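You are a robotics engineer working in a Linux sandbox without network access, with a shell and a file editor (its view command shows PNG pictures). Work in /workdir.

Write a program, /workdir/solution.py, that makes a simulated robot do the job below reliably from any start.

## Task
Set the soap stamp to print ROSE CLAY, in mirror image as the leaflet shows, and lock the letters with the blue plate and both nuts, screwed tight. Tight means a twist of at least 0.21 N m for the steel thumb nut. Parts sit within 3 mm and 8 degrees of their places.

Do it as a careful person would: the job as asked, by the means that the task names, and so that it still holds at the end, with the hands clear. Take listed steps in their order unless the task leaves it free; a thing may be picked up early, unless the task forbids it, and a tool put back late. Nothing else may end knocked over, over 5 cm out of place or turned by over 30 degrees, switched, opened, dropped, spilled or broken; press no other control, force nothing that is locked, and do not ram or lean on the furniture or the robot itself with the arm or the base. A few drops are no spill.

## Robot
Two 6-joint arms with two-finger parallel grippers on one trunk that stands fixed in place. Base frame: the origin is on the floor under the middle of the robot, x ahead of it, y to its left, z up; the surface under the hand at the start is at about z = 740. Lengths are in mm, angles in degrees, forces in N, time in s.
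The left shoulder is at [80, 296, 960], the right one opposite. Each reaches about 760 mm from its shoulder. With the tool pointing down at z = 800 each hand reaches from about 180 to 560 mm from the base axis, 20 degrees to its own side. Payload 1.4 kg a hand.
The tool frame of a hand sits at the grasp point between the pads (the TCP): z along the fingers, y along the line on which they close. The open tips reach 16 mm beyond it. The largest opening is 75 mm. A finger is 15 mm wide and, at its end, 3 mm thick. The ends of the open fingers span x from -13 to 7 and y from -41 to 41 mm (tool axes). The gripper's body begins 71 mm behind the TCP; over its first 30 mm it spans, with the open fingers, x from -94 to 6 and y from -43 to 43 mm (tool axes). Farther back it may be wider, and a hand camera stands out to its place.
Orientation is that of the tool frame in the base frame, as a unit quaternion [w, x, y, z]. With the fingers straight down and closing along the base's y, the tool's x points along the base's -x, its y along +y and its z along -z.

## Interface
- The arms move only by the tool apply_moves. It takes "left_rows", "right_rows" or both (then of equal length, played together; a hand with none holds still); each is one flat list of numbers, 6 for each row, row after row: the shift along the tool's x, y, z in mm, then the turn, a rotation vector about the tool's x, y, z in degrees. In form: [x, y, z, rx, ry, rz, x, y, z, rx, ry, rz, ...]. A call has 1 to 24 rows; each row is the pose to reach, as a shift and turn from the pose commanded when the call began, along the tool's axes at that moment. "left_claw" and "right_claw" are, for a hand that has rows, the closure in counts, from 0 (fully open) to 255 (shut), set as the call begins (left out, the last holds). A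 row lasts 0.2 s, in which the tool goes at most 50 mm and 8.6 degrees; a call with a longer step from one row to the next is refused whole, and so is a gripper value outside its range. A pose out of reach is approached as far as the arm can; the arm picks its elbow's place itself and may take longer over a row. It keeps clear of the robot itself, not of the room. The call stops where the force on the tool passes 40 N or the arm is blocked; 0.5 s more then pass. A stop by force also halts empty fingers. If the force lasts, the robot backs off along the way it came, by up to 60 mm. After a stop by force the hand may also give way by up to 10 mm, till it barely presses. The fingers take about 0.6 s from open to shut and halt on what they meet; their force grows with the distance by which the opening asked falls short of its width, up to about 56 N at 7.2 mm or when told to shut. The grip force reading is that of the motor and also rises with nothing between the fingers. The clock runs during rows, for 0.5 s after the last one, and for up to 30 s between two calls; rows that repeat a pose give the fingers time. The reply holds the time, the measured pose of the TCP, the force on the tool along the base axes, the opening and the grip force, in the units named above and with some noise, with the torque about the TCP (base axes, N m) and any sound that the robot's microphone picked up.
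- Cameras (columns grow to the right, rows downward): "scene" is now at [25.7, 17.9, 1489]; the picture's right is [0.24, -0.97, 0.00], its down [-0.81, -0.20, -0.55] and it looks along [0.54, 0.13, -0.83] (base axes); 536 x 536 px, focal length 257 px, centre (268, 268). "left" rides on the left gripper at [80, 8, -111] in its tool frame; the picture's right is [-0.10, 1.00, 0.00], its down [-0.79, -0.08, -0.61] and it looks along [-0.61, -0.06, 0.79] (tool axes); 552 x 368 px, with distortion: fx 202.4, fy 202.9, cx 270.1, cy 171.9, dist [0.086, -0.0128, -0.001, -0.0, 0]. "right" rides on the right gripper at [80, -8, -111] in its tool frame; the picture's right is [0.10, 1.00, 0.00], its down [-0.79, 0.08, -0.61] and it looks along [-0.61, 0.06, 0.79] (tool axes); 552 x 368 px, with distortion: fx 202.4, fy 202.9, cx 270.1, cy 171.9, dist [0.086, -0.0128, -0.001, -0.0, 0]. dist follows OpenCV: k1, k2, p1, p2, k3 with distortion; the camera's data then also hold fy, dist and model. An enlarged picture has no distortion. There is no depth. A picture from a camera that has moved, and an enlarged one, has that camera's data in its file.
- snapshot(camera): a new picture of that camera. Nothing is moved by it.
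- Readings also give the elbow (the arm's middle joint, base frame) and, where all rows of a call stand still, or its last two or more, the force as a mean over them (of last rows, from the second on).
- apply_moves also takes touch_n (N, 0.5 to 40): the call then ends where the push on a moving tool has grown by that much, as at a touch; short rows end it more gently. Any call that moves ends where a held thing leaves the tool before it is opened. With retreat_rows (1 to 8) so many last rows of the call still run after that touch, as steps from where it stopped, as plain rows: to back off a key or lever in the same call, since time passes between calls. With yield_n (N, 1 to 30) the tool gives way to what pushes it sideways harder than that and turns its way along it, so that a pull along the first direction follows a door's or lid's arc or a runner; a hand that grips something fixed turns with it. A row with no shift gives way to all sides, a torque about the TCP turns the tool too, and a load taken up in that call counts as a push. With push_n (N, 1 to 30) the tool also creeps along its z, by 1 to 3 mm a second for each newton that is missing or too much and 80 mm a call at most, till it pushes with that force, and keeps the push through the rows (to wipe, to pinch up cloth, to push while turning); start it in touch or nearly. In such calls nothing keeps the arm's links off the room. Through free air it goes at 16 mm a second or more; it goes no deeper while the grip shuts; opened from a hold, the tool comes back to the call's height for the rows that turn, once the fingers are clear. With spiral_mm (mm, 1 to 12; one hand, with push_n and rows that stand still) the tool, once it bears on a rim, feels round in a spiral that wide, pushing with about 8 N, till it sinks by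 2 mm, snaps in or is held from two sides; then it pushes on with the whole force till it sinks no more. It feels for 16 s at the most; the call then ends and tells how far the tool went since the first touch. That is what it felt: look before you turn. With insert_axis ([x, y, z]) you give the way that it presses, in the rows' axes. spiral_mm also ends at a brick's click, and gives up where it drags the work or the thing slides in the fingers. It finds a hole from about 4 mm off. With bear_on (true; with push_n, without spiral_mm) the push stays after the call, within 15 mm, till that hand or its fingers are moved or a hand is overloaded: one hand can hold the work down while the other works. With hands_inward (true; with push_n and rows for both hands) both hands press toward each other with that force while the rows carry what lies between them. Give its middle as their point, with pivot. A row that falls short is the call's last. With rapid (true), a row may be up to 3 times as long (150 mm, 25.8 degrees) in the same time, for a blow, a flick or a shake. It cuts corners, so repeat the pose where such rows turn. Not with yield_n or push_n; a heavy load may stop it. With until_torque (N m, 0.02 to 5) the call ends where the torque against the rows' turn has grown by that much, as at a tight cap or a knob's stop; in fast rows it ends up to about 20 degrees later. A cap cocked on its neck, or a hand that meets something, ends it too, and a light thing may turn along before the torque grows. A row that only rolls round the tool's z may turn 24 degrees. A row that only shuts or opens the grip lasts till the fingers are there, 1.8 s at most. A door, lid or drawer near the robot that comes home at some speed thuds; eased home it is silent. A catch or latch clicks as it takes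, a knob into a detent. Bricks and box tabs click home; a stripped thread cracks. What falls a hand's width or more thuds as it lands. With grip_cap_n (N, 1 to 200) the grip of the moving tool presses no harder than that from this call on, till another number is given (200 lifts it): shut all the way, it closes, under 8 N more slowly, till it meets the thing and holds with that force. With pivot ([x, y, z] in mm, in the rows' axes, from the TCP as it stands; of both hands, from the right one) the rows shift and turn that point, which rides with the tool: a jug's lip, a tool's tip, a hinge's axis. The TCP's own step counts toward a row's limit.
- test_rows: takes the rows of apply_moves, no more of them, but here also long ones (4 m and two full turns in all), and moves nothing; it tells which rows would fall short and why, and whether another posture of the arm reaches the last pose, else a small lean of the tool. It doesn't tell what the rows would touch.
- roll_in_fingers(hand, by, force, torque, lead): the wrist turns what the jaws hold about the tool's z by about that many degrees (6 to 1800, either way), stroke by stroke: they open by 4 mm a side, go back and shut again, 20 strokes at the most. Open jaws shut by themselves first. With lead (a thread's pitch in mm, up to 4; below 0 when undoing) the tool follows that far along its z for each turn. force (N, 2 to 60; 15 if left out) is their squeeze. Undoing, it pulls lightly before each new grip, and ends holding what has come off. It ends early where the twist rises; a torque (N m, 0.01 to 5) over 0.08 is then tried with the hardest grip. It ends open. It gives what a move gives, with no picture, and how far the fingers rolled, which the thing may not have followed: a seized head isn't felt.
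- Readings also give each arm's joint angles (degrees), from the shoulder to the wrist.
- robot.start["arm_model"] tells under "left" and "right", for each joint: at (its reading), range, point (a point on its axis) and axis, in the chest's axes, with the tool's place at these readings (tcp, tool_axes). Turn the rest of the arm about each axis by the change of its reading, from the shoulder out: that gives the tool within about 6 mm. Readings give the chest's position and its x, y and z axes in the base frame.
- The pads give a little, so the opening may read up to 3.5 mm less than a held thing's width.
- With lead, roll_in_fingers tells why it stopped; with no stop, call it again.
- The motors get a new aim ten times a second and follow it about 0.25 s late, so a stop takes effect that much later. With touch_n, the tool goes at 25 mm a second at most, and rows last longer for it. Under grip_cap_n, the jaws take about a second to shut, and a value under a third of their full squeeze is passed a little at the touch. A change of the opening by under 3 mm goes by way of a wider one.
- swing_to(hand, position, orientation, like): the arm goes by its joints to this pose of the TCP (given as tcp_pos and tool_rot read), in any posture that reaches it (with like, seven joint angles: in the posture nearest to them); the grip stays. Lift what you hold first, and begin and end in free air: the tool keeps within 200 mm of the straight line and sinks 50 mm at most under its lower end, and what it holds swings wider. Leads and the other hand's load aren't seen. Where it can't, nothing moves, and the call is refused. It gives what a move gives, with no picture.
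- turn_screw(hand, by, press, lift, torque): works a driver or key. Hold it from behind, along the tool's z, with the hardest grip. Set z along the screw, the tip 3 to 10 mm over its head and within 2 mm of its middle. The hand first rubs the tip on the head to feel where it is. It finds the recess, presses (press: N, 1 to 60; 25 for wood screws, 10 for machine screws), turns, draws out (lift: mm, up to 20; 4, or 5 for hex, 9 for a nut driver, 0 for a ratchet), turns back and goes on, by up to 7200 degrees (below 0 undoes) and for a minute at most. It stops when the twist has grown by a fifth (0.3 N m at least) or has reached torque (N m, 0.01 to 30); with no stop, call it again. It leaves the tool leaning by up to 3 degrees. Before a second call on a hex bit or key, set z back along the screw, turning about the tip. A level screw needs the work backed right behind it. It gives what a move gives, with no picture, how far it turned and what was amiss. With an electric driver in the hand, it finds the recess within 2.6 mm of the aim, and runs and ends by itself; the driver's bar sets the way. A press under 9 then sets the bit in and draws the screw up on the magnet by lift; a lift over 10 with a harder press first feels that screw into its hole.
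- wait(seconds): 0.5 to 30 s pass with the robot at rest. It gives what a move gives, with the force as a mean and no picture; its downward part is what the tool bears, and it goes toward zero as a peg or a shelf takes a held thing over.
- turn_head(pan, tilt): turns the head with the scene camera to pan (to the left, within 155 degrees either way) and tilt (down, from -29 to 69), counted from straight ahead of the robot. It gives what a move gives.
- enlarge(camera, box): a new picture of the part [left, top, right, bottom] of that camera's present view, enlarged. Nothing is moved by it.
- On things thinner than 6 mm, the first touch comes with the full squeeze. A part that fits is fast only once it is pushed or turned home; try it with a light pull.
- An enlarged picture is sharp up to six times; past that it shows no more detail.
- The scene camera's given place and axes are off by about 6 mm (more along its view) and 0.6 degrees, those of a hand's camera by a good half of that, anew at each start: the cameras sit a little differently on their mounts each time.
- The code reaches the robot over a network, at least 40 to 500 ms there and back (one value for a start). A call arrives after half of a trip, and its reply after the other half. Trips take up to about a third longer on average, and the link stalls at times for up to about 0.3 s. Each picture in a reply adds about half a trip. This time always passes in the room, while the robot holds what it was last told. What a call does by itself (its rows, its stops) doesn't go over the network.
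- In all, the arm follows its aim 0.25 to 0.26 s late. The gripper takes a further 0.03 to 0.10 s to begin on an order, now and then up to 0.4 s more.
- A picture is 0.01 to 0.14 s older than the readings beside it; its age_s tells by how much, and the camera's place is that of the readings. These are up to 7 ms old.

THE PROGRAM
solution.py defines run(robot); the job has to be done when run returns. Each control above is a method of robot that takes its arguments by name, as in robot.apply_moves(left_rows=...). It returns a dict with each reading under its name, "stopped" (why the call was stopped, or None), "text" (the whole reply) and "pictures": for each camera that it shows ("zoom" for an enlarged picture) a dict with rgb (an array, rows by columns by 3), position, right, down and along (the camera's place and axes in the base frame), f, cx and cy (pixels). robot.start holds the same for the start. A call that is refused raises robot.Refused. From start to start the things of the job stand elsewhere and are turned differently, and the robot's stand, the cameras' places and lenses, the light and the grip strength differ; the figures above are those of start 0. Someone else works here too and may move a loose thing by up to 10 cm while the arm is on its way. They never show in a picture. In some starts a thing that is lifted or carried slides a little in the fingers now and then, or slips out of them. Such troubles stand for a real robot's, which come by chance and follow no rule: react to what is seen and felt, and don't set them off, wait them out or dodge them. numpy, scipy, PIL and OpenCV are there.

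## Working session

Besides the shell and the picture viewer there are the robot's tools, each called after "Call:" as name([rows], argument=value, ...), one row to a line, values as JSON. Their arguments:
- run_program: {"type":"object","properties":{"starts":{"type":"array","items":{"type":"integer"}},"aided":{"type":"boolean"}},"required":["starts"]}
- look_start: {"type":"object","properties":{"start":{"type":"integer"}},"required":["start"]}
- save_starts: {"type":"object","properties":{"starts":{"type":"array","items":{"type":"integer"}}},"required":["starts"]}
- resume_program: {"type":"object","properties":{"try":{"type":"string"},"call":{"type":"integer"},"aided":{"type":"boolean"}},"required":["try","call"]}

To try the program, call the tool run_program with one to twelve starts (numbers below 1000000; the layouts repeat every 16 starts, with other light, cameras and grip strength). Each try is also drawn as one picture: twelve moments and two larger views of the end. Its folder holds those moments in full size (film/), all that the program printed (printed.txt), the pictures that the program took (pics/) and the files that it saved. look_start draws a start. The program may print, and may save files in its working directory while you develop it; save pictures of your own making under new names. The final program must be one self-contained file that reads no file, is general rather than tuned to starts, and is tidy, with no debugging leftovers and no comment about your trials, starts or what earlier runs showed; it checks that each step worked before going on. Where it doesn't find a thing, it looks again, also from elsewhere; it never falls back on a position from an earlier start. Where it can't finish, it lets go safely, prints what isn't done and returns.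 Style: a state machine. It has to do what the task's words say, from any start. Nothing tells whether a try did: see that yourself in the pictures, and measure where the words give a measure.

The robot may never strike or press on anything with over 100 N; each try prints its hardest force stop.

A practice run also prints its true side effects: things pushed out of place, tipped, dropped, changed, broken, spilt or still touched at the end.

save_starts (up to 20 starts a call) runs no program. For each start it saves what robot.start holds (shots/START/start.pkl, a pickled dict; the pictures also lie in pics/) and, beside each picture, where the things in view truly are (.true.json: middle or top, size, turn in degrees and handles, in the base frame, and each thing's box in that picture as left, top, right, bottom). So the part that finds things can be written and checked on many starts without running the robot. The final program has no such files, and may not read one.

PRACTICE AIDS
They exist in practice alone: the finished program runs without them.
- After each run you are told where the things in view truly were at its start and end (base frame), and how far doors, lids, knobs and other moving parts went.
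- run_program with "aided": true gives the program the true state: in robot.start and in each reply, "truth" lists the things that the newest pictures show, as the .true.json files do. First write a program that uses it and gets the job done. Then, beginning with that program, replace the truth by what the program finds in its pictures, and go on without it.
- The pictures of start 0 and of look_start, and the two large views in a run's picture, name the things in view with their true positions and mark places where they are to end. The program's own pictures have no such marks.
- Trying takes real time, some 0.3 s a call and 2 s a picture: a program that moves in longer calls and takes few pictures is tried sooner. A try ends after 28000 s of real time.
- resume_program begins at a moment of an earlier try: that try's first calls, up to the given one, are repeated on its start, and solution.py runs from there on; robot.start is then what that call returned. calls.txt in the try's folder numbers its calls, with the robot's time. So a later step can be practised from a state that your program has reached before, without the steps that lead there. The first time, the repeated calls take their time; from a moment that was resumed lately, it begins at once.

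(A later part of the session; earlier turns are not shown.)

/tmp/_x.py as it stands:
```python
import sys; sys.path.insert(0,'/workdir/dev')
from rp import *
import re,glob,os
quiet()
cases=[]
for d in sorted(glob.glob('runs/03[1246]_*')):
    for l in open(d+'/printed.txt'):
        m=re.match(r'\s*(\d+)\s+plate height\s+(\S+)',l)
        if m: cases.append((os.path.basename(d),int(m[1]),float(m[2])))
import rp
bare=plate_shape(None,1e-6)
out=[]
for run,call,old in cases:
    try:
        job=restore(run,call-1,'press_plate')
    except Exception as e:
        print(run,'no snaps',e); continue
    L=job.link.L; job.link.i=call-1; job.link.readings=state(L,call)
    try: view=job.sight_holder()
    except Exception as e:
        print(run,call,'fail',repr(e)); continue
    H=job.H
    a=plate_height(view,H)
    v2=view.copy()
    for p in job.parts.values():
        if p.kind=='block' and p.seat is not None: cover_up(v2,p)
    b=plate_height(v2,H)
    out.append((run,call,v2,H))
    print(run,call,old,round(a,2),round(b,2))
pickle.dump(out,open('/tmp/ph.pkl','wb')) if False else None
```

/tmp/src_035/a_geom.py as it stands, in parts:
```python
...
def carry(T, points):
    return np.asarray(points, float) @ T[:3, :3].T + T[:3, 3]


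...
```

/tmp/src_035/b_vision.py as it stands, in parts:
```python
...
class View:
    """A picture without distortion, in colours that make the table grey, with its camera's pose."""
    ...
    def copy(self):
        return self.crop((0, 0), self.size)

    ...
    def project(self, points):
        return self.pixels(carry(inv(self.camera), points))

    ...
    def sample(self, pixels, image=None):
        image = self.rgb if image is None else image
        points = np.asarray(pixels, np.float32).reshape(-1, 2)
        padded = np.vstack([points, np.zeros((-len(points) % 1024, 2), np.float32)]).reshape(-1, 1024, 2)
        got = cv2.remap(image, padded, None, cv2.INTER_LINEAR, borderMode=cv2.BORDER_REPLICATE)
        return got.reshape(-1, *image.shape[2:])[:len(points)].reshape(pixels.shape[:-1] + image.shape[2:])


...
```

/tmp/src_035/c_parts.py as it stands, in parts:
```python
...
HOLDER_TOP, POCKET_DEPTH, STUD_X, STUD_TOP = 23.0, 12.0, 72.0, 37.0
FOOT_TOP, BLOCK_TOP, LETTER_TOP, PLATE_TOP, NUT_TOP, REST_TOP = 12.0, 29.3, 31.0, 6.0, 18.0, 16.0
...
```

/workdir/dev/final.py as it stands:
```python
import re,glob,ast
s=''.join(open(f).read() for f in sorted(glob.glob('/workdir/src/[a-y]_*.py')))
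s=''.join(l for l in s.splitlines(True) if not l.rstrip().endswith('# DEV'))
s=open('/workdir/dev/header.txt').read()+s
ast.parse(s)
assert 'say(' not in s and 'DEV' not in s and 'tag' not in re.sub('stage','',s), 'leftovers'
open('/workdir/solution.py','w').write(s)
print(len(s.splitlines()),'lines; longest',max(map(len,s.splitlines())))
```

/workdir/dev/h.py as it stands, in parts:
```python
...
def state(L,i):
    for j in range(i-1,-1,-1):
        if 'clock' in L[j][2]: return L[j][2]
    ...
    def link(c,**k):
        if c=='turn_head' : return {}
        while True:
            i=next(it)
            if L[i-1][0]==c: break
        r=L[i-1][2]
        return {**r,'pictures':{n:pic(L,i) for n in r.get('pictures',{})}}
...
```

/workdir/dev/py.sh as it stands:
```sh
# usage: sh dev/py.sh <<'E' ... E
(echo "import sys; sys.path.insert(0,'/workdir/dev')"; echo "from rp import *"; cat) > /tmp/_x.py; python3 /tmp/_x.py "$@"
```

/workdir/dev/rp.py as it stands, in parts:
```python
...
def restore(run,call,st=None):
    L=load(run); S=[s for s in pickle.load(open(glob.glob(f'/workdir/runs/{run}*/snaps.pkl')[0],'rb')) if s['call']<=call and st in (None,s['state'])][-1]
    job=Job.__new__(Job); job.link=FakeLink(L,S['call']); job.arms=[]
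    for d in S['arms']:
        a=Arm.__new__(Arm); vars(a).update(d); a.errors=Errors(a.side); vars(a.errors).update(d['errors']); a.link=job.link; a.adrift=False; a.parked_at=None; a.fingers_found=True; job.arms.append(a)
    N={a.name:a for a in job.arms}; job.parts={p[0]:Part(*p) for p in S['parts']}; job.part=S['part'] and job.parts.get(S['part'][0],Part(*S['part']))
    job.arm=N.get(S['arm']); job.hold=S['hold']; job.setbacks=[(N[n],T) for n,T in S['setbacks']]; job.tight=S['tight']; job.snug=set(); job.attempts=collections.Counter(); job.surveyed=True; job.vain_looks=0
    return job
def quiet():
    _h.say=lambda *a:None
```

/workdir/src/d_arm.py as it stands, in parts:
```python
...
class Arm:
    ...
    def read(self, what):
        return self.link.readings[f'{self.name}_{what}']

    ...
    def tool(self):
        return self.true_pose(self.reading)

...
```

View /tmp/a.png

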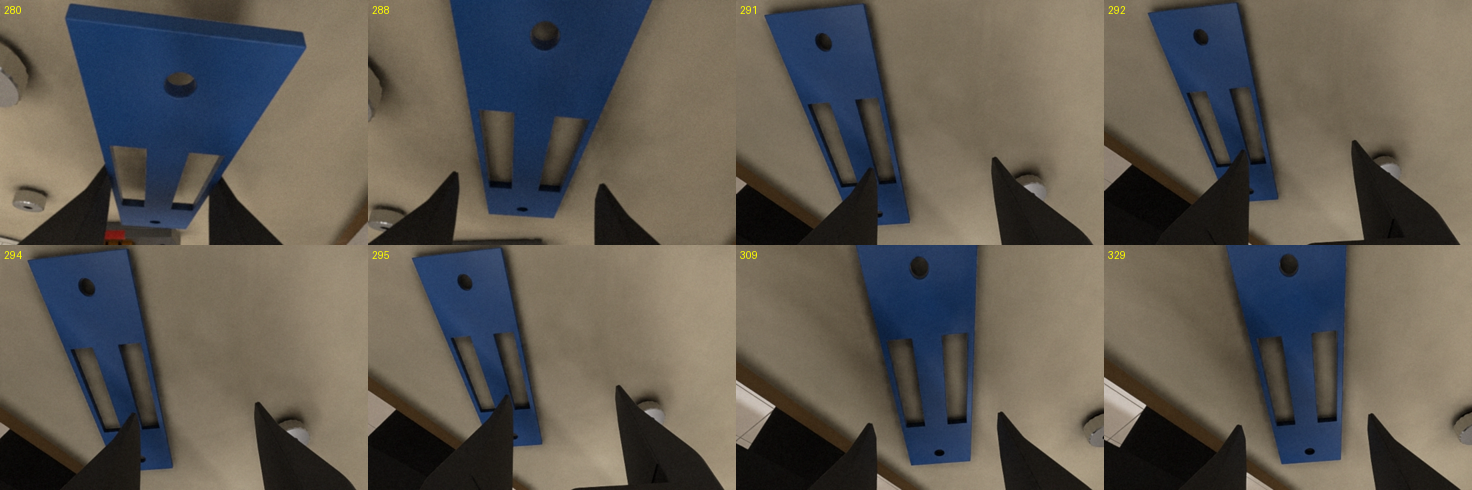

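Call:
run_program(starts=[120,121,122,123,124,125,126,127,128,129,130,131], aided=true)

```text
start 120: the program ran to its end; ended at 764 s after 378 calls; force stops 0; side effects: none; picture: runs/038_start120/film.png
truly, at the start (base frame, mm): stamp holder middle [449.0, -121.0, 759.0], turned 65.0 degrees; letter r block middle [697.0, 307.0, 755.0], turned -123.0 degrees; letter o block middle [439.0, 163.0, 755.0], turned 97.0 degrees; letter s block middle [472.0, 119.0, 755.0], turned -125.0 degrees; letter c block middle [537.0, 305.0, 755.0], turned 166.0 degrees; letter l block middle [348.0, 35.0, 755.0], turned 44.0 degrees; letter a block middle [550.0, 123.0, 755.0], turned 121.0 degrees; keeper plate middle [581.0, -199.0, 759.0], turned -92.0 degrees; steel thumb nut middle [485.0, -343.0, 749.0], turned 54.0 degrees; steel thumb nut middle [562.0, -61.0, 749.0], turned -42.0 degrees; letter k block middle [468.0, 295.0, 755.0], turned -90.0 degrees; plate rest middle [581.0, -199.0, 748.0], turned -92.0 degrees; letter t block middle [598.0, 295.0, 755.0], turned -90.0 degrees
truly, at the end (base frame, mm): stamp holder middle [449.0, -121.0, 759.0], turned 65.0 degrees; letter r block middle [446.0, -88.0, 766.0], turned 65.0 degrees; letter o block middle [437.0, -105.0, 766.0], turned 65.0 degrees; letter s block middle [429.0, -122.0, 766.0], turned -116.0 degrees; letter e block middle [421.0, -140.0, 766.0], turned 65.0 degrees; letter c block middle [476.0, -103.0, 766.0], turned 65.0 degrees; letter l block middle [468.0, -119.0, 766.0], turned 65.0 degrees; letter a block middle [460.0, -137.0, 766.0], turned 65.0 degrees; letter y block middle [452.0, -154.0, 766.0], turned 65.0 degrees; keeper plate middle [449.0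, -122.0, 766.0], turned -116.0 degrees; steel thumb nut middle [418.0, -186.0, 778.0], turned 145.0 degrees; steel thumb nut middle [480.0, -56.0, 778.0], turned 46.0 degrees; letter k block middle [468.0, 295.0, 755.0], turned -90.0 degrees; letter t block middle [598.0, 295.0, 755.0], turned -90.0 degrees

start 121: the program ran to its end; ended at 873 s after 477 calls; force stops 0; side effects: none; picture: runs/038_start121/film.png
truly, at the start (base frame, mm): stamp holder middle [528.0, 111.0, 759.0], turned 2.0 degrees; letter r block middle [653.0, 47.0, 755.0], turned -123.0 degrees; letter o block middle [608.0, -31.0, 755.0], turned -89.0 degrees; letter s block middle [637.0, -65.0, 755.0], turned -167.0 degrees; letter e block middle [416.0, 187.0, 755.0], turned -172.0 degrees; letter c block middle [523.0, 292.0, 755.0], turned 49.0 degrees; letter l block middle [393.0, 111.0, 755.0], turned -77.0 degrees; letter a block middle [545.0, 346.0, 755.0], turned 40.0 degrees; letter y block middle [340.0, 121.0, 755.0], turned 78.0 degrees; keeper plate middle [514.0, -127.0, 759.0], turned -117.0 degrees; steel thumb nut middle [346.0, 45.0, 749.0], turned 118.0 degrees; steel thumb nut middle [466.0, 11.0, 749.0], turned -145.0 degrees; plate rest middle [514.0, -127.0, 748.0], turned -117.0 degrees; letter k block middle [468.0, 345.0, 755.0], turned -90.0 degrees
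truly, at the end (base frame, mm): stamp holder middle [438.0, 163.0, 759.0], turned -18.0 degrees; letter r block middle [471.0, 170.0, 766.0], turned -18.0 degrees; letter o block middle [453.0, 176.0, 766.0], turned 162.0 degrees; letter s block middle [435.0, 182.0, 766.0], turned -18.0 degrees; letter e block middle [417.0, 188.0, 766.0], turned -18.0 degrees; letter c block middle [460.0, 138.0, 766.0], turned -18.0 degrees; letter l block middle [442.0, 144.0, 766.0], turned -18.0 degrees; letter a block middle [424.0, 150.0, 766.0], turned -18.0 degrees; letter y block middle [406.0, 156.0, 766.0], turned -18.0 degrees; keeper plate middle [438.0, 163.0, 766.0], turned -18.0 degrees; steel thumb nut middle [507.0, 140.0, 778.0], turned 173.0 degrees; steel thumb nut middle [370.0, 186.0, 778.0], turned 10.0 degrees; letter k block middle [468.0, 345.0, 755.0], turned -90.0 degrees; letter t block middle [598.0, 345.0, 755.0], turned -90.0 degrees

start 122: the program ran to its end; ended at 699 s after 389 calls; force stops 0; side effects: none; picture: runs/038_start122/film.png
truly, at the start (base frame, mm): stamp holder middle [529.0, 83.0, 759.0], turned 140.0 degrees; letter r block middle [503.0, 332.0, 755.0], turned 131.0 degrees; letter o block middle [625.0, 217.0, 755.0], turned -162.0 degrees; letter s block middle [676.0, 65.0, 755.0], turned 112.0 degrees; letter e block middle [475.0, 264.0, 755.0], turned -83.0 degrees; letter c block middle [431.0, 318.0, 755.0], turned 149.0 degrees; letter l block middle [348.0, 121.0, 755.0], turned 81.0 degrees; letter a block middle [589.0, 381.0, 755.0], turned 133.0 degrees; letter y block middle [575.0, 220.0, 755.0], turned -136.0 degrees; keeper plate middle [627.0, -114.0, 759.0], turned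 -94.0 degrees; steel thumb nut middle [332.0, -103.0, 749.0], turned 43.0 degrees; steel thumb nut middle [477.0, -155.0, 749.0], turned 154.0 degrees; letter k block middle [468.0, 345.0, 755.0], turned -90.0 degrees; plate rest middle [627.0, -114.0, 748.0], turned -94.0 degrees; letter t block middle [598.0, 345.0, 755.0], turned -90.0 degrees
truly, at the end (base frame, mm): stamp holder middle [414.0, 183.0, 759.0], turned 149.0 degrees; letter r block middle [381.0, 183.0, 766.0], turned 149.0 degrees; letter o block middle [397.0, 174.0, 766.0], turned 149.0 degrees; letter s block middle [413.0, 164.0, 766.0], turned -31.0 degrees; letter e block middle [429.0, 154.0, 766.0], turned 149.0 degrees; letter c block middle [398.0, 213.0, 766.0], turned 148.0 degrees; letter l block middle [414.0, 203.0, 766.0], turned 149.0 degrees; letter a block middle [431.0, 193.0, 766.0], turned 149.0 degrees; letter y block middle [447.0, 183.0, 766.0], turned 149.0 degrees; keeper plate middle [415.0, 183.0, 766.0], turned 149.0 degrees; steel thumb nut middle [352.0, 221.0, 778.0], turned 106.0 degrees; steel thumb nut middle [475.0, 146.0, 778.0], turned -75.0 degrees; letter k block middle [468.0, 345.0, 755.0], turned -90.0 degrees; letter t block middle [598.0, 345.0, 755.0], turned -90.0 degrees

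start 123: the program ran to its end; ended at 705 s after 375 calls; force stops 0; side effects: none; picture: runs/038_start123/film.png
truly, at the start (base frame, mm): stamp holder middle [503.0, 94.0, 759.0], turned -4.0 degrees; letter r block middle [523.0, 290.0, 755.0], turned -42.0 degrees; letter o block middle [679.0, -45.0, 755.0], turned -87.0 degrees; letter s block middle [414.0, -91.0, 755.0], turned -96.0 degrees; letter e block middle [473.0, -54.0, 755.0], turned -167.0 degrees; letter c block middle [683.0, 3.0, 755.0], turned -57.0 degrees; letter l block middle [356.0, 183.0, 755.0], turned -41.0 degrees; letter a block middle [492.0, -10.0, 755.0], turned -135.0 degrees; letter y block middle [512.0, -58.0, 755.0], turned 56.0 degrees; keeper plate middle [599.0, -217.0, 759.0], turned -75.0 degrees; steel thumb nut middle [602.0, -39.0, 749.0], turned -62.0 degrees; steel thumb nut middle [471.0, -266.0, 749.0], turned -24.0 degrees; letter k block middle [468.0, 245.0, 755.0], turned -90.0 degrees; plate rest middle [599.0, -217.0, 748.0], turned -75.0 degrees; letter t block middle [598.0, 245.0, 755.0], turned -90.0 degrees
truly, at the end (base frame, mm): stamp holder middle [395.0, 37.0, 759.0], turned 17.0 degrees; letter r block middle [417.0, 61.0, 766.0], turned 17.0 degrees; letter o block middle [399.0, 56.0, 766.0], turned -163.0 degrees; letter s block middle [381.0, 50.0, 766.0], turned -163.0 degrees; letter e block middle [362.0, 45.0, 766.0], turned 17.0 degrees; letter c block middle [427.0, 29.0, 766.0], turned 17.0 degrees; letter l block middle [409.0, 24.0, 766.0], turned 17.0 degrees; letter a block middle [391.0, 18.0, 766.0], turned 17.0 degrees; letter y block middle [372.0, 13.0, 766.0], turned 17.0 degrees;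 keeper plate middle [394.0, 36.0, 766.0], turned 17.0 degrees; steel thumb nut middle [326.0, 16.0, 778.0], turned 46.0 degrees; steel thumb nut middle [464.0, 58.0, 778.0], turned 52.0 degrees; letter k block middle [468.0, 245.0, 755.0], turned -90.0 degrees

start 124: the program ran to its end; ended at 789 s after 375 calls; force stops 0; side effects: none; picture: runs/038_start124/film.png
truly, at the start (base frame, mm): stamp holder middle [519.0, 52.0, 759.0], turned 80.0 degrees; letter r block middle [394.0, 76.0, 755.0], turned -117.0 degrees; letter o block middle [678.0, -18.0, 755.0], turned 57.0 degrees; letter s block middle [510.0, -201.0, 755.0], turned 171.0 degrees; letter e block middle [626.0, 95.0, 755.0], turned 109.0 degrees; letter c block middle [525.0, 190.0, 755.0], turned -75.0 degrees; letter l block middle [689.0, 54.0, 755.0], turned -106.0 degrees; letter a block middle [458.0, -169.0, 755.0], turned -18.0 degrees; letter y block middle [379.0, -85.0, 755.0], turned 65.0 degrees; keeper plate middle [584.0, -177.0, 759.0], turned -80.0 degrees; steel thumb nut middle [444.0, -333.0, 749.0], turned -178.0 degrees; steel thumb nut middle [461.0, -113.0, 749.0], turned -172.0 degrees; letter k block middle [468.0, 245.0, 755.0], turned -90.0 degrees; plate rest middle [584.0, -177.0, 748.0], turned -80.0 degrees
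truly, at the end (base frame, mm): stamp holder middle [402.0, 56.0, 759.0], turned 23.0 degrees; letter r block middle [422.0, 82.0, 766.0], turned 23.0 degrees; letter o block middle [404.0, 75.0, 766.0], turned 23.0 degrees; letter s block middle [387.0, 68.0, 766.0], turned -157.0 degrees; letter e block middle [369.0, 61.0, 766.0], turned 22.0 degrees; letter c block middle [435.0, 51.0, 766.0], turned 23.0 degrees; letter l block middle [417.0, 44.0, 766.0], turned 23.0 degrees; letter a block middle [399.0, 36.0, 766.0], turned 23.0 degrees; letter y block middle [382.0, 29.0, 766.0], turned 22.0 degrees; keeper plate middle [401.0, 56.0, 766.0], turned -157.0 degrees; steel thumb nut middle [335.0, 28.0, 778.0], turned -50.0 degrees; steel thumb nut middle [468.0, 83.0, 778.0], turned -46.0 degrees; letter k block middle [468.0, 245.0, 755.0], turned -90.0 degrees

start 125: the program ran to its end; ended at 704 s after 347 calls; force stops 0; side effects: none; picture: runs/038_start125/film.png
truly, at the start (base frame, mm): stamp holder middle [322.0, -101.0, 759.0], turned 172.0 degrees; letter r block middle [445.0, 101.0, 755.0], turned 21.0 degrees; letter o block middle [645.0, 73.0, 755.0], turned 29.0 degrees; letter s block middle [467.0, 63.0, 755.0], turned 108.0 degrees; letter e block middle [606.0, 276.0, 755.0], turned 150.0 degrees; letter c block middle [492.0, 118.0, 755.0], turned -103.0 degrees; letter l block middle [537.0, 247.0, 755.0], turned 65.0 degrees; letter a block middle [562.0, 377.0, 755.0], turned -145.0 degrees; letter y block middle [711.0, 352.0, 755.0], turned 60.0 degrees; keeper plate middle [573.0, 10.0, 759.0], turned -82.0 degrees; steel thumb nut middle [416.0, 44.0, 749.0], turned -140.0 degrees; steel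 thumb nut middle [467.0, 209.0, 749.0], turned 11.0 degrees; letter k block middle [468.0, 345.0, 755.0], turned -90.0 degrees; plate rest middle [573.0, 10.0, 748.0], turned -82.0 degrees; letter t block middle [598.0, 345.0, 755.0], turned -90.0 degrees
truly, at the end (base frame, mm): stamp holder middle [322.0, -101.0, 759.0], turned 171.0 degrees; letter r block middle [292.0, -113.0, 766.0], turned 171.0 degrees; letter o block middle [311.0, -116.0, 766.0], turned -9.0 degrees; letter s block middle [329.0, -119.0, 766.0], turned 171.0 degrees; letter e block middle [348.0, -122.0, 766.0], turned 171.0 degrees; letter c block middle [297.0, -80.0, 766.0], turned 171.0 degrees; letter l block middle [316.0, -83.0, 766.0], turned 171.0 degrees; letter a block middle [334.0, -86.0, 766.0], turned 171.0 degrees; letter y block middle [353.0, -89.0, 766.0], turned 171.0 degrees; keeper plate middle [323.0, -102.0, 766.0], turned 171.0 degrees; steel thumb nut middle [393.0, -112.0, 778.0], turned -37.0 degrees; steel thumb nut middle [251.0, -90.0, 778.0], turned -53.0 degrees; letter k block middle [468.0, 345.0, 755.0], turned -90.0 degrees; letter t block middle [598.0, 345.0, 755.0], turned -90.0 degrees

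start 126: the program ran to its end; ended at 919 s after 443 calls; force stops 0; side effects: none; picture: runs/038_start126/film.png
truly, at the start (base frame, mm): stamp holder middle [457.0, 39.0, 759.0], turned 90.0 degrees; letter r block middle [531.0, 168.0, 755.0], turned 85.0 degrees; letter o block middle [623.0, 48.0, 755.0], turned 53.0 degrees; letter s block middle [590.0, -48.0, 755.0], turned -179.0 degrees; letter e block middle [648.0, 96.0, 755.0], turned 51.0 degrees; letter c block middle [674.0, 37.0, 755.0], turned 6.0 degrees; letter l block middle [491.0, 201.0, 755.0], turned -83.0 degrees; letter a block middle [430.0, 249.0, 755.0], turned -151.0 degrees; letter y block middle [356.0, 101.0, 755.0], turned 52.0 degrees; keeper plate middle [545.0, -194.0, 759.0], turned -65.0 degrees; steel thumb nut middle [644.0, -122.0, 749.0], turned -15.0 degrees; steel thumb nut middle [363.0, -223.0, 749.0], turned 131.0 degrees; letter k block middle [468.0, 295.0, 755.0], turned -90.0 degrees; plate rest middle [545.0, -194.0, 748.0], turned -65.0 degrees; letter t block middle [598.0, 295.0, 755.0], turned -90.0 degrees
truly, at the end (base frame, mm): stamp holder middle [410.0, 28.0, 759.0], turned 63.0 degrees; letter r block middle [408.0, 61.0, 766.0], turned 63.0 degrees; letter o block middle [399.0, 44.0, 766.0], turned -117.0 degrees; letter s block middle [390.0, 28.0, 766.0], turned -117.0 degrees; letter e block middle [382.0, 11.0, 766.0], turned 63.0 degrees; letter c block middle [438.0, 45.0, 766.0], turned 63.0 degrees; letter l block middle [429.0, 28.0, 766.0], turned 63.0 degrees; letter a block middle [420.0, 12.0, 766.0], turned 63.0 degrees; letter y block middle [412.0, -5.0, 766.0], turned 63.0 degrees; keeper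 plate middle [410.0, 27.0, 766.0], turned 63.0 degrees; steel thumb nut middle [377.0, -36.0, 778.0], turned 81.0 degrees; steel thumb nut middle [443.0, 92.0, 778.0], turned 53.0 degrees; letter k block middle [468.0, 295.0, 755.0], turned -90.0 degrees; letter t block middle [598.0, 295.0, 755.0], turned -90.0 degrees

start 127: the program ran to its end; ended at 811 s after 349 calls; force stops 0; side effects: none; picture: runs/038_start127/film.png
truly, at the start (base frame, mm): stamp holder middle [544.0, 126.0, 759.0], turned -137.0 degrees; letter r block middle [678.0, 206.0, 755.0], turned -44.0 degrees; letter o block middle [577.0, 254.0, 755.0], turned 29.0 degrees; letter s block middle [692.0, 115.0, 755.0], turned -27.0 degrees; letter e block middle [425.0, 371.0, 755.0], turned 116.0 degrees; letter c block middle [701.0, 469.0, 755.0], turned -67.0 degrees; letter l block middle [444.0, 316.0, 755.0], turned -84.0 degrees; letter a block middle [423.0, 205.0, 755.0], turned -117.0 degrees; letter y block middle [404.0, 471.0, 755.0], turned 80.0 degrees; keeper plate middle [598.0, -98.0, 759.0], turned -110.0 degrees; steel thumb nut middle [340.0, -43.0, 749.0], turned 87.0 degrees; steel thumb nut middle [400.0, 24.0, 749.0], turned 157.0 degrees; letter k block middle [468.0, 395.0, 755.0], turned -90.0 degrees; letter t block middle [598.0, 395.0, 755.0], turned -90.0 degrees; plate rest middle [598.0, -98.0, 748.0], turned -110.0 degrees
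truly, at the end (base frame, mm): stamp holder middle [444.0, 148.0, 759.0], turned -175.0 degrees; letter r block middle [417.0, 129.0, 766.0], turned -176.0 degrees; letter o block middle [435.0, 130.0, 766.0], turned 5.0 degrees; letter s block middle [454.0, 131.0, 766.0], turned 5.0 degrees; letter e block middle [473.0, 133.0, 766.0], turned -176.0 degrees; letter c block middle [414.0, 162.0, 766.0], turned -175.0 degrees; letter l block middle [433.0, 164.0, 766.0], turned -176.0 degrees; letter a block middle [452.0, 165.0, 766.0], turned -176.0 degrees; letter y block middle [471.0, 167.0, 766.0], turned -175.0 degrees; keeper plate middle [444.0, 148.0, 766.0], turned 5.0 degrees; steel thumb nut middle [515.0, 153.0, 778.0], turned 144.0 degrees; steel thumb nut middle [372.0, 142.0, 778.0], turned -154.0 degrees; letter k block middle [468.0, 395.0, 755.0], turned -90.0 degrees; letter t block middle [598.0, 395.0, 755.0], turned -90.0 degrees

start 128: the program ran to its end; ended at 780 s after 383 calls; force stops 0; side effects: none; picture: runs/038_start128/film.png
truly, at the start (base frame, mm): stamp holder middle [565.0, 152.0, 759.0], turned 90.0 degrees; letter r block middle [550.0, 373.0, 755.0], turned -109.0 degrees; letter o block middle [680.0, 208.0, 755.0], turned 131.0 degrees; letter s block middle [631.0, 173.0, 755.0], turned 50.0 degrees; letter e block middle [510.0, 339.0, 755.0], turned -8.0 degrees; letter c block middle [556.0, 307.0, 755.0], turned 47.0 degrees; letter l block middle [383.0, 390.0, 755.0], turned -76.0 degrees; letter a block middle [409.0, 178.0, 755.0], turned 66.0 degrees; keeper plate middle [517.0, -99.0, 759.0], turned -124.0 degrees; steel thumb nut middle [420.0, 128.0, 749.0], turned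 -55.0 degrees; steel thumb nut middle [450.0, 44.0, 749.0], turned -165.0 degrees; letter k block middle [468.0, 395.0, 755.0], turned -90.0 degrees; plate rest middle [517.0, -99.0, 748.0], turned -124.0 degrees; letter t block middle [598.0, 395.0, 755.0], turned -90.0 degrees
truly, at the end (base frame, mm): stamp holder middle [442.0, 240.0, 759.0], turned 128.0 degrees; letter r block middle [411.0, 252.0, 766.0], turned 128.0 degrees; letter o block middle [423.0, 237.0, 766.0], turned -52.0 degrees; letter s block middle [435.0, 222.0, 766.0], turned -52.0 degrees; letter e block middle [447.0, 207.0, 766.0], turned 128.0 degrees; letter c block middle [437.0, 273.0, 766.0], turned 129.0 degrees; letter l block middle [449.0, 258.0, 766.0], turned 129.0 degrees; letter a block middle [461.0, 243.0, 766.0], turned 128.0 degrees; letter y block middle [473.0, 228.0, 766.0], turned 129.0 degrees; keeper plate middle [442.0, 239.0, 766.0], turned -52.0 degrees; steel thumb nut middle [397.0, 296.0, 778.0], turned 19.0 degrees; steel thumb nut middle [487.0, 183.0, 778.0], turned -102.0 degrees; letter k block middle [468.0, 395.0, 755.0], turned -90.0 degrees; letter t block middle [598.0, 395.0, 755.0], turned -90.0 degrees

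start 129: the program ran to its end; ended at 766 s after 350 calls; force stops 0; side effects: none; picture: runs/038_start129/film.png
truly, at the start (base frame, mm): stamp holder middle [361.0, 149.0, 759.0], turned 162.0 degrees; letter r block middle [667.0, 161.0, 755.0], turned -1.0 degrees; letter o block middle [571.0, 172.0, 755.0], turned 37.0 degrees; letter s block middle [533.0, 85.0, 755.0], turned -54.0 degrees; letter e block middle [547.0, 352.0, 755.0], turned -78.0 degrees; letter c block middle [491.0, 158.0, 755.0], turned -85.0 degrees; letter l block middle [618.0, 52.0, 755.0], turned -103.0 degrees; letter a block middle [491.0, 20.0, 755.0], turned -171.0 degrees; letter y block middle [591.0, 131.0, 755.0], turned -169.0 degrees; keeper plate middle [489.0, -146.0, 759.0], turned -113.0 degrees; steel thumb nut middle [626.0, 9.0, 749.0], turned -102.0 degrees; steel thumb nut middle [645.0, -84.0, 749.0], turned 116.0 degrees; letter k block middle [468.0, 345.0, 755.0], turned -90.0 degrees; plate rest middle [489.0, -146.0, 748.0], turned -113.0 degrees
truly, at the end (base frame, mm): stamp holder middle [360.0, 149.0, 759.0], turned 162.0 degrees; letter r block middle [328.0, 141.0, 766.0], turned 162.0 degrees; letter o block middle [346.0, 136.0, 766.0], turned -18.0 degrees; letter s block middle [364.0, 130.0, 766.0], turned -18.0 degrees; letter e block middle [382.0, 124.0, 766.0], turned 162.0 degrees; letter c block middle [339.0, 174.0, 766.0], turned 162.0 degrees; letter l block middle [356.0, 168.0, 766.0], turned 162.0 degrees; letter a block middle [375.0, 162.0, 766.0], turned 162.0 degrees; letter y block middle [393.0, 156.0, 766.0], turned 162.0 degrees; keeper plate middle [361.0, 148.0, 766.0], turned 162.0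 degrees; steel thumb nut middle [429.0, 126.0, 778.0], turned -47.0 degrees; steel thumb nut middle [292.0, 171.0, 778.0], turned 165.0 degrees; letter k block middle [468.0, 345.0, 755.0], turned -90.0 degrees; letter t block middle [598.0, 345.0, 755.0], turned -90.0 degrees

start 130: the program ran to its end; ended at 859 s after 459 calls; force stops 0; side effects: none; picture: runs/038_start130/film.png
truly, at the start (base frame, mm): stamp holder middle [526.0, 64.0, 759.0], turned -93.0 degrees; letter r block middle [500.0, -113.0, 755.0], turned -176.0 degrees; letter o block middle [610.0, 44.0, 755.0], turned -92.0 degrees; letter s block middle [426.0, -123.0, 755.0], turned 165.0 degrees; letter e block middle [437.0, -74.0, 755.0], turned 57.0 degrees; letter c block middle [508.0, 219.0, 755.0], turned 13.0 degrees; letter l block middle [407.0, 39.0, 755.0], turned 172.0 degrees; letter a block middle [559.0, 338.0, 755.0], turned 99.0 degrees; letter y block middle [727.0, 289.0, 755.0], turned -134.0 degrees; keeper plate middle [581.0, -211.0, 759.0], turned -105.0 degrees; steel thumb nut middle [621.0, -29.0, 749.0], turned -97.0 degrees; steel thumb nut middle [471.0, -316.0, 749.0], turned -90.0 degrees; plate rest middle [581.0, -211.0, 748.0], turned -105.0 degrees; letter k block middle [468.0, 295.0, 755.0], turned -90.0 degrees; letter t block middle [598.0, 295.0, 755.0], turned -90.0 degrees
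truly, at the end (base frame, mm): stamp holder middle [423.0, 169.0, 759.0], turned -57.0 degrees; letter r block middle [453.0, 155.0, 766.0], turned -57.0 degrees; letter o block middle [443.0, 171.0, 766.0], turned 123.0 degrees; letter s block middle [432.0, 186.0, 766.0], turned 123.0 degrees; letter e block middle [422.0, 202.0, 766.0], turned -57.0 degrees; letter c block middle [424.0, 136.0, 766.0], turned -57.0 degrees; letter l block middle [414.0, 152.0, 766.0], turned -57.0 degrees; letter a block middle [404.0, 168.0, 766.0], turned -57.0 degrees; letter y block middle [393.0, 184.0, 766.0], turned -57.0 degrees; keeper plate middle [422.0, 169.0, 766.0], turned 123.0 degrees; steel thumb nut middle [462.0, 109.0, 778.0], turned -65.0 degrees; steel thumb nut middle [384.0, 230.0, 778.0], turned -24.0 degrees; letter k block middle [468.0, 295.0, 755.0], turned -90.0 degrees; letter t block middle [598.0, 295.0, 755.0], turned -90.0 degrees

start 131: the program ran to its end; ended at 666 s after 339 calls; force stops 0; side effects: none; picture: runs/038_start131/film.png
truly, at the start (base frame, mm): stamp holder middle [543.0, 150.0, 759.0], turned -90.0 degrees; letter r block middle [466.0, 125.0, 755.0], turned -125.0 degrees; letter o block middle [615.0, 119.0, 755.0], turned -65.0 degrees; letter s block middle [423.0, 96.0, 755.0], turned -116.0 degrees; letter e block middle [657.0, 14.0, 755.0], turned -168.0 degrees; letter c block middle [633.0, 245.0, 755.0], turned 59.0 degrees; letter l block middle [399.0, 254.0, 755.0], turned -115.0 degrees; letter a block middle [476.0, 304.0, 755.0], turned 122.0 degrees; letter y block middle [539.0, 25.0, 755.0], turned 170.0 degrees; keeper plate middle [459.0, -72.0, 759.0], turned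 -82.0 degrees; steel thumb nut middle [418.0, 177.0, 749.0], turned -19.0 degrees; steel thumb nut middle [686.0, 109.0, 749.0], turned 127.0 degrees; plate rest middle [459.0, -72.0, 748.0], turned -82.0 degrees; letter k block middle [468.0, 395.0, 755.0], turned -90.0 degrees; letter t block middle [598.0, 395.0, 755.0], turned -90.0 degrees
truly, at the end (base frame, mm): stamp holder middle [524.0, 248.0, 759.0], turned -80.0 degrees; letter r block middle [546.0, 223.0, 766.0], turned -80.0 degrees; letter o block middle [542.0, 241.0, 766.0], turned -80.0 degrees; letter s block middle [539.0, 260.0, 766.0], turned 100.0 degrees; letter e block middle [536.0, 279.0, 766.0], turned -80.0 degrees; letter c block middle [513.0, 217.0, 766.0], turned -80.0 degrees; letter l block middle [509.0, 235.0, 766.0], turned -80.0 degrees; letter a block middle [506.0, 254.0, 766.0], turned -80.0 degrees; letter y block middle [502.0, 273.0, 766.0], turned -80.0 degrees; keeper plate middle [523.0, 248.0, 766.0], turned -80.0 degrees; steel thumb nut middle [537.0, 177.0, 778.0], turned 42.0 degrees; steel thumb nut middle [511.0, 319.0, 778.0], turned -153.0 degrees; letter k block middle [468.0, 395.0, 755.0], turned -90.0 degrees; letter t block middle [598.0, 395.0, 755.0], turned -90.0 degrees
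```

```bash
cd /workdir; for s in 120 121 122 123 124 125 126 127 128 129 130 131; do echo "== $s: $(grep -E '^[a-z_]+: |^not ' runs/038_start$s/printed.txt | cut -c1-90 | tr '\n' '|') PH: $(grep 'plate height' runs/038_start$s/printed.txt | awk '{printf "%s ", $NF}')"; done; cat dev/tw.py | head -30
```

```text
== 120:  PH: -0.33 
== 121: pick: the jaws have missed E|pick: stopped in row 9 (left hand): the held thing left the tool; the commanded pose is no| PH: 0.41 
== 122: pick: the jaws have missed nut 1| PH: -0.55 
== 123: pick: the jaws have missed L| PH: 0.24 
== 124: pick: stopped in row 8 (left hand): the held thing left the tool; the commanded pose is no| PH: -0.17 
== 125:  PH: -0.02 
== 126: pick: the jaws have missed nut 1|pick: stopped in row 8 (left hand): the held thing left the tool; the commanded pose is no|pick: stopped in row 8 (left hand): the held thing left the tool; the commanded pose is no| PH: -0.09 
== 127:  PH: -0.4 
== 128:  PH: -0.34 
== 129: pick: nut 1 is not where it was| PH: -0.5 
== 130:  PH: 0.63 
== 131:  PH: 0.05 
import sys,re,glob
for run in sys.argv[1:]:
  for f in sorted(glob.glob(f'/workdir/runs/{run}*/printed.txt')):
    prev='';out=[]
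    for l in open(f):
        if 'TWIST' in l:
            m=re.search(r'err \[.*?\] \[(.*?)\].*op ([\d.]+)',prev); 
            out.append(f"{float(m.group(1).split()[2]):.1f}:{float(l.split(',')[2].strip(' ]'+chr(10))):.2f}")
        elif 'STROKE' in l and 'stopped in row' in prev: out.append('S'+re.search(r'stopped in row (\d+)',prev).group(1))
        elif 'STATE tighten' in l: out.append('|')
        prev=l
    print(f.split('/')[-2][-2:],' '.join(out)[:700])
```

```bash
cd /workdir; sh dev/py.sh <<'E'
import re
quiet()
ims=[]
for run in ('038_start121','038_start120','038_start125','038_start131'):
    # the last look at the holder before the plate goes on
    txt=open(f'runs/{run}/printed.txt').read().splitlines()
    k=next(i for i,l in enumerate(txt) if 'MOVE plate' in l)
    call=max(int(l.split()[0]) for l in txt[:k] if ' sight holder' in l)
    job=restore(run,call)
    L=job.link.L
    T={t['name']:t['yaw'] for t in L[call-1][2].get('truth',[])}
    p=pic(L,call); arm=job.arm; job.link.readings=state(L,call)
    v=View(p,arm.tool@arm.mount,arm.white)
    H=job.H
    x,y=np.meshgrid(np.arange(-42,42,.2),np.arange(30,-30,-.2))
    im=v.sample(v.project(carry(H,np.dstack([x,y,0*x+HOLDER_TOP-POCKET_DEPTH+LETTER_TOP]))))
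    im=(255*np.clip(im/1.6,0,1)**.7).astype(np.uint8).copy()
    rel=lambda n:round((T.get(f'letter {n} block',np.nan)-T.get('stamp holder',np.nan)+90)%360-90)
    cv2.putText(im,f"O {rel('o')} S {rel('s')}",(4,14),0,.5,(255,255,0),1)
    ims.append(im)
from PIL import Image
Image.fromarray(np.vstack([np.hstack(ims[:2]),np.hstack(ims[2:])])).save('/tmp/a.png')
E
```

```text
(no output)
```

View /tmp/a.png

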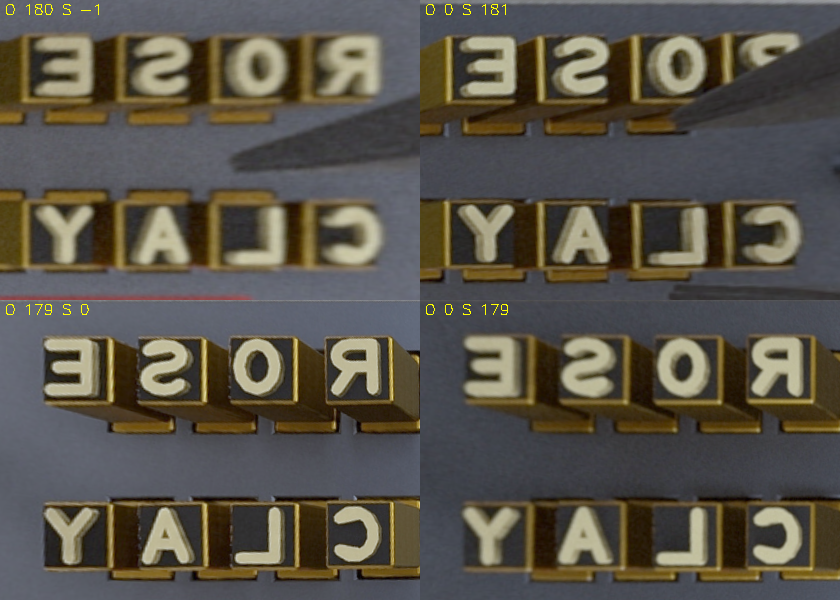

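```bash
cd /workdir; python3 dev/final.py; wc -l solution.py; sed -n 1,45p solution.py; grep -n -E "DEV|say\(|trace\(|snap\(|truth|open\(|pickle|LOG|START" solution.py; awk 'length>130' solution.py | wc -l; grep -n "#" solution.py | grep -v -- "-----" | cut -c1-170; cp solution.py /tmp/final_039.py; rm -rf /tmp/src_039; cp -r src /tmp/src_039
```

```text
2138 lines; longest 133
2138 solution.py
"""Sets a soap stamp to print ROSE CLAY and locks the letters with the plate and both nuts.

The scene camera takes stock of the table, and the hands' cameras put each pose right by fitting the parts'
edges. A planner chooses the arm and the grasp. The state machine Job, at the end of the file, does the steps.
"""
import collections
import contextlib
import copy
import functools
import itertools

import cv2
import numpy as np
from scipy.linalg import block_diag
from scipy.optimize import linear_sum_assignment
from scipy.spatial.transform import Rotation


# ---------------------------------------------------------------- poses

X, Y, Z = np.eye(3)


def pose(place=(0, 0, 0), axes=None):
    T = np.eye(4)
    T[:3, 3] = place
    if axes is not None:
        T[:3, :3] = axes
    return T


def shift(x=0.0, y=0.0, z=0.0):
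    return pose((x, y, z))


def turn(axis, degrees=1.0):
    return pose(axes=cv2.Rodrigues(np.radians(degrees) * np.asarray(axis, float))[0])


def inv(T):
    return pose(-T[:3, :3].T @ T[:3, 3], T[:3, :3].T)


def carry(T, points):
    return np.asarray(points, float) @ T[:3, :3].T + T[:3, 3]
1
329:# Each part's frame has its origin in the middle of its underside. The holder's red strip lies at its -y.
336:FINGER = ((15.5, -6, 2.7), (-11, -25, 7.5), (-46, -55, 22), (-71, -94, 24))  # z, least x and thickness
345:STROKES = {  # as they look from above: mirrored
488:JOINT_STIFFNESS = np.array([80, 75, 75, 12, 11, 10])  # N m per radian
1119:# A way is a row of steps in the holder's frame, from where the part hovers to where it is pressed home.
1120:# Each step is a pose of the part and the force with which it is to press there.
1138:    keys = [  # lean, shift toward that corner in x and y, height over the rim, sideways and downward force
1170:TRUNK_FRONT = (174, 882)  # x and z within which no part of a hand can go
2100:            except Trouble:  # the soft arm has given all that it can; the survey tells how far the holder came
```

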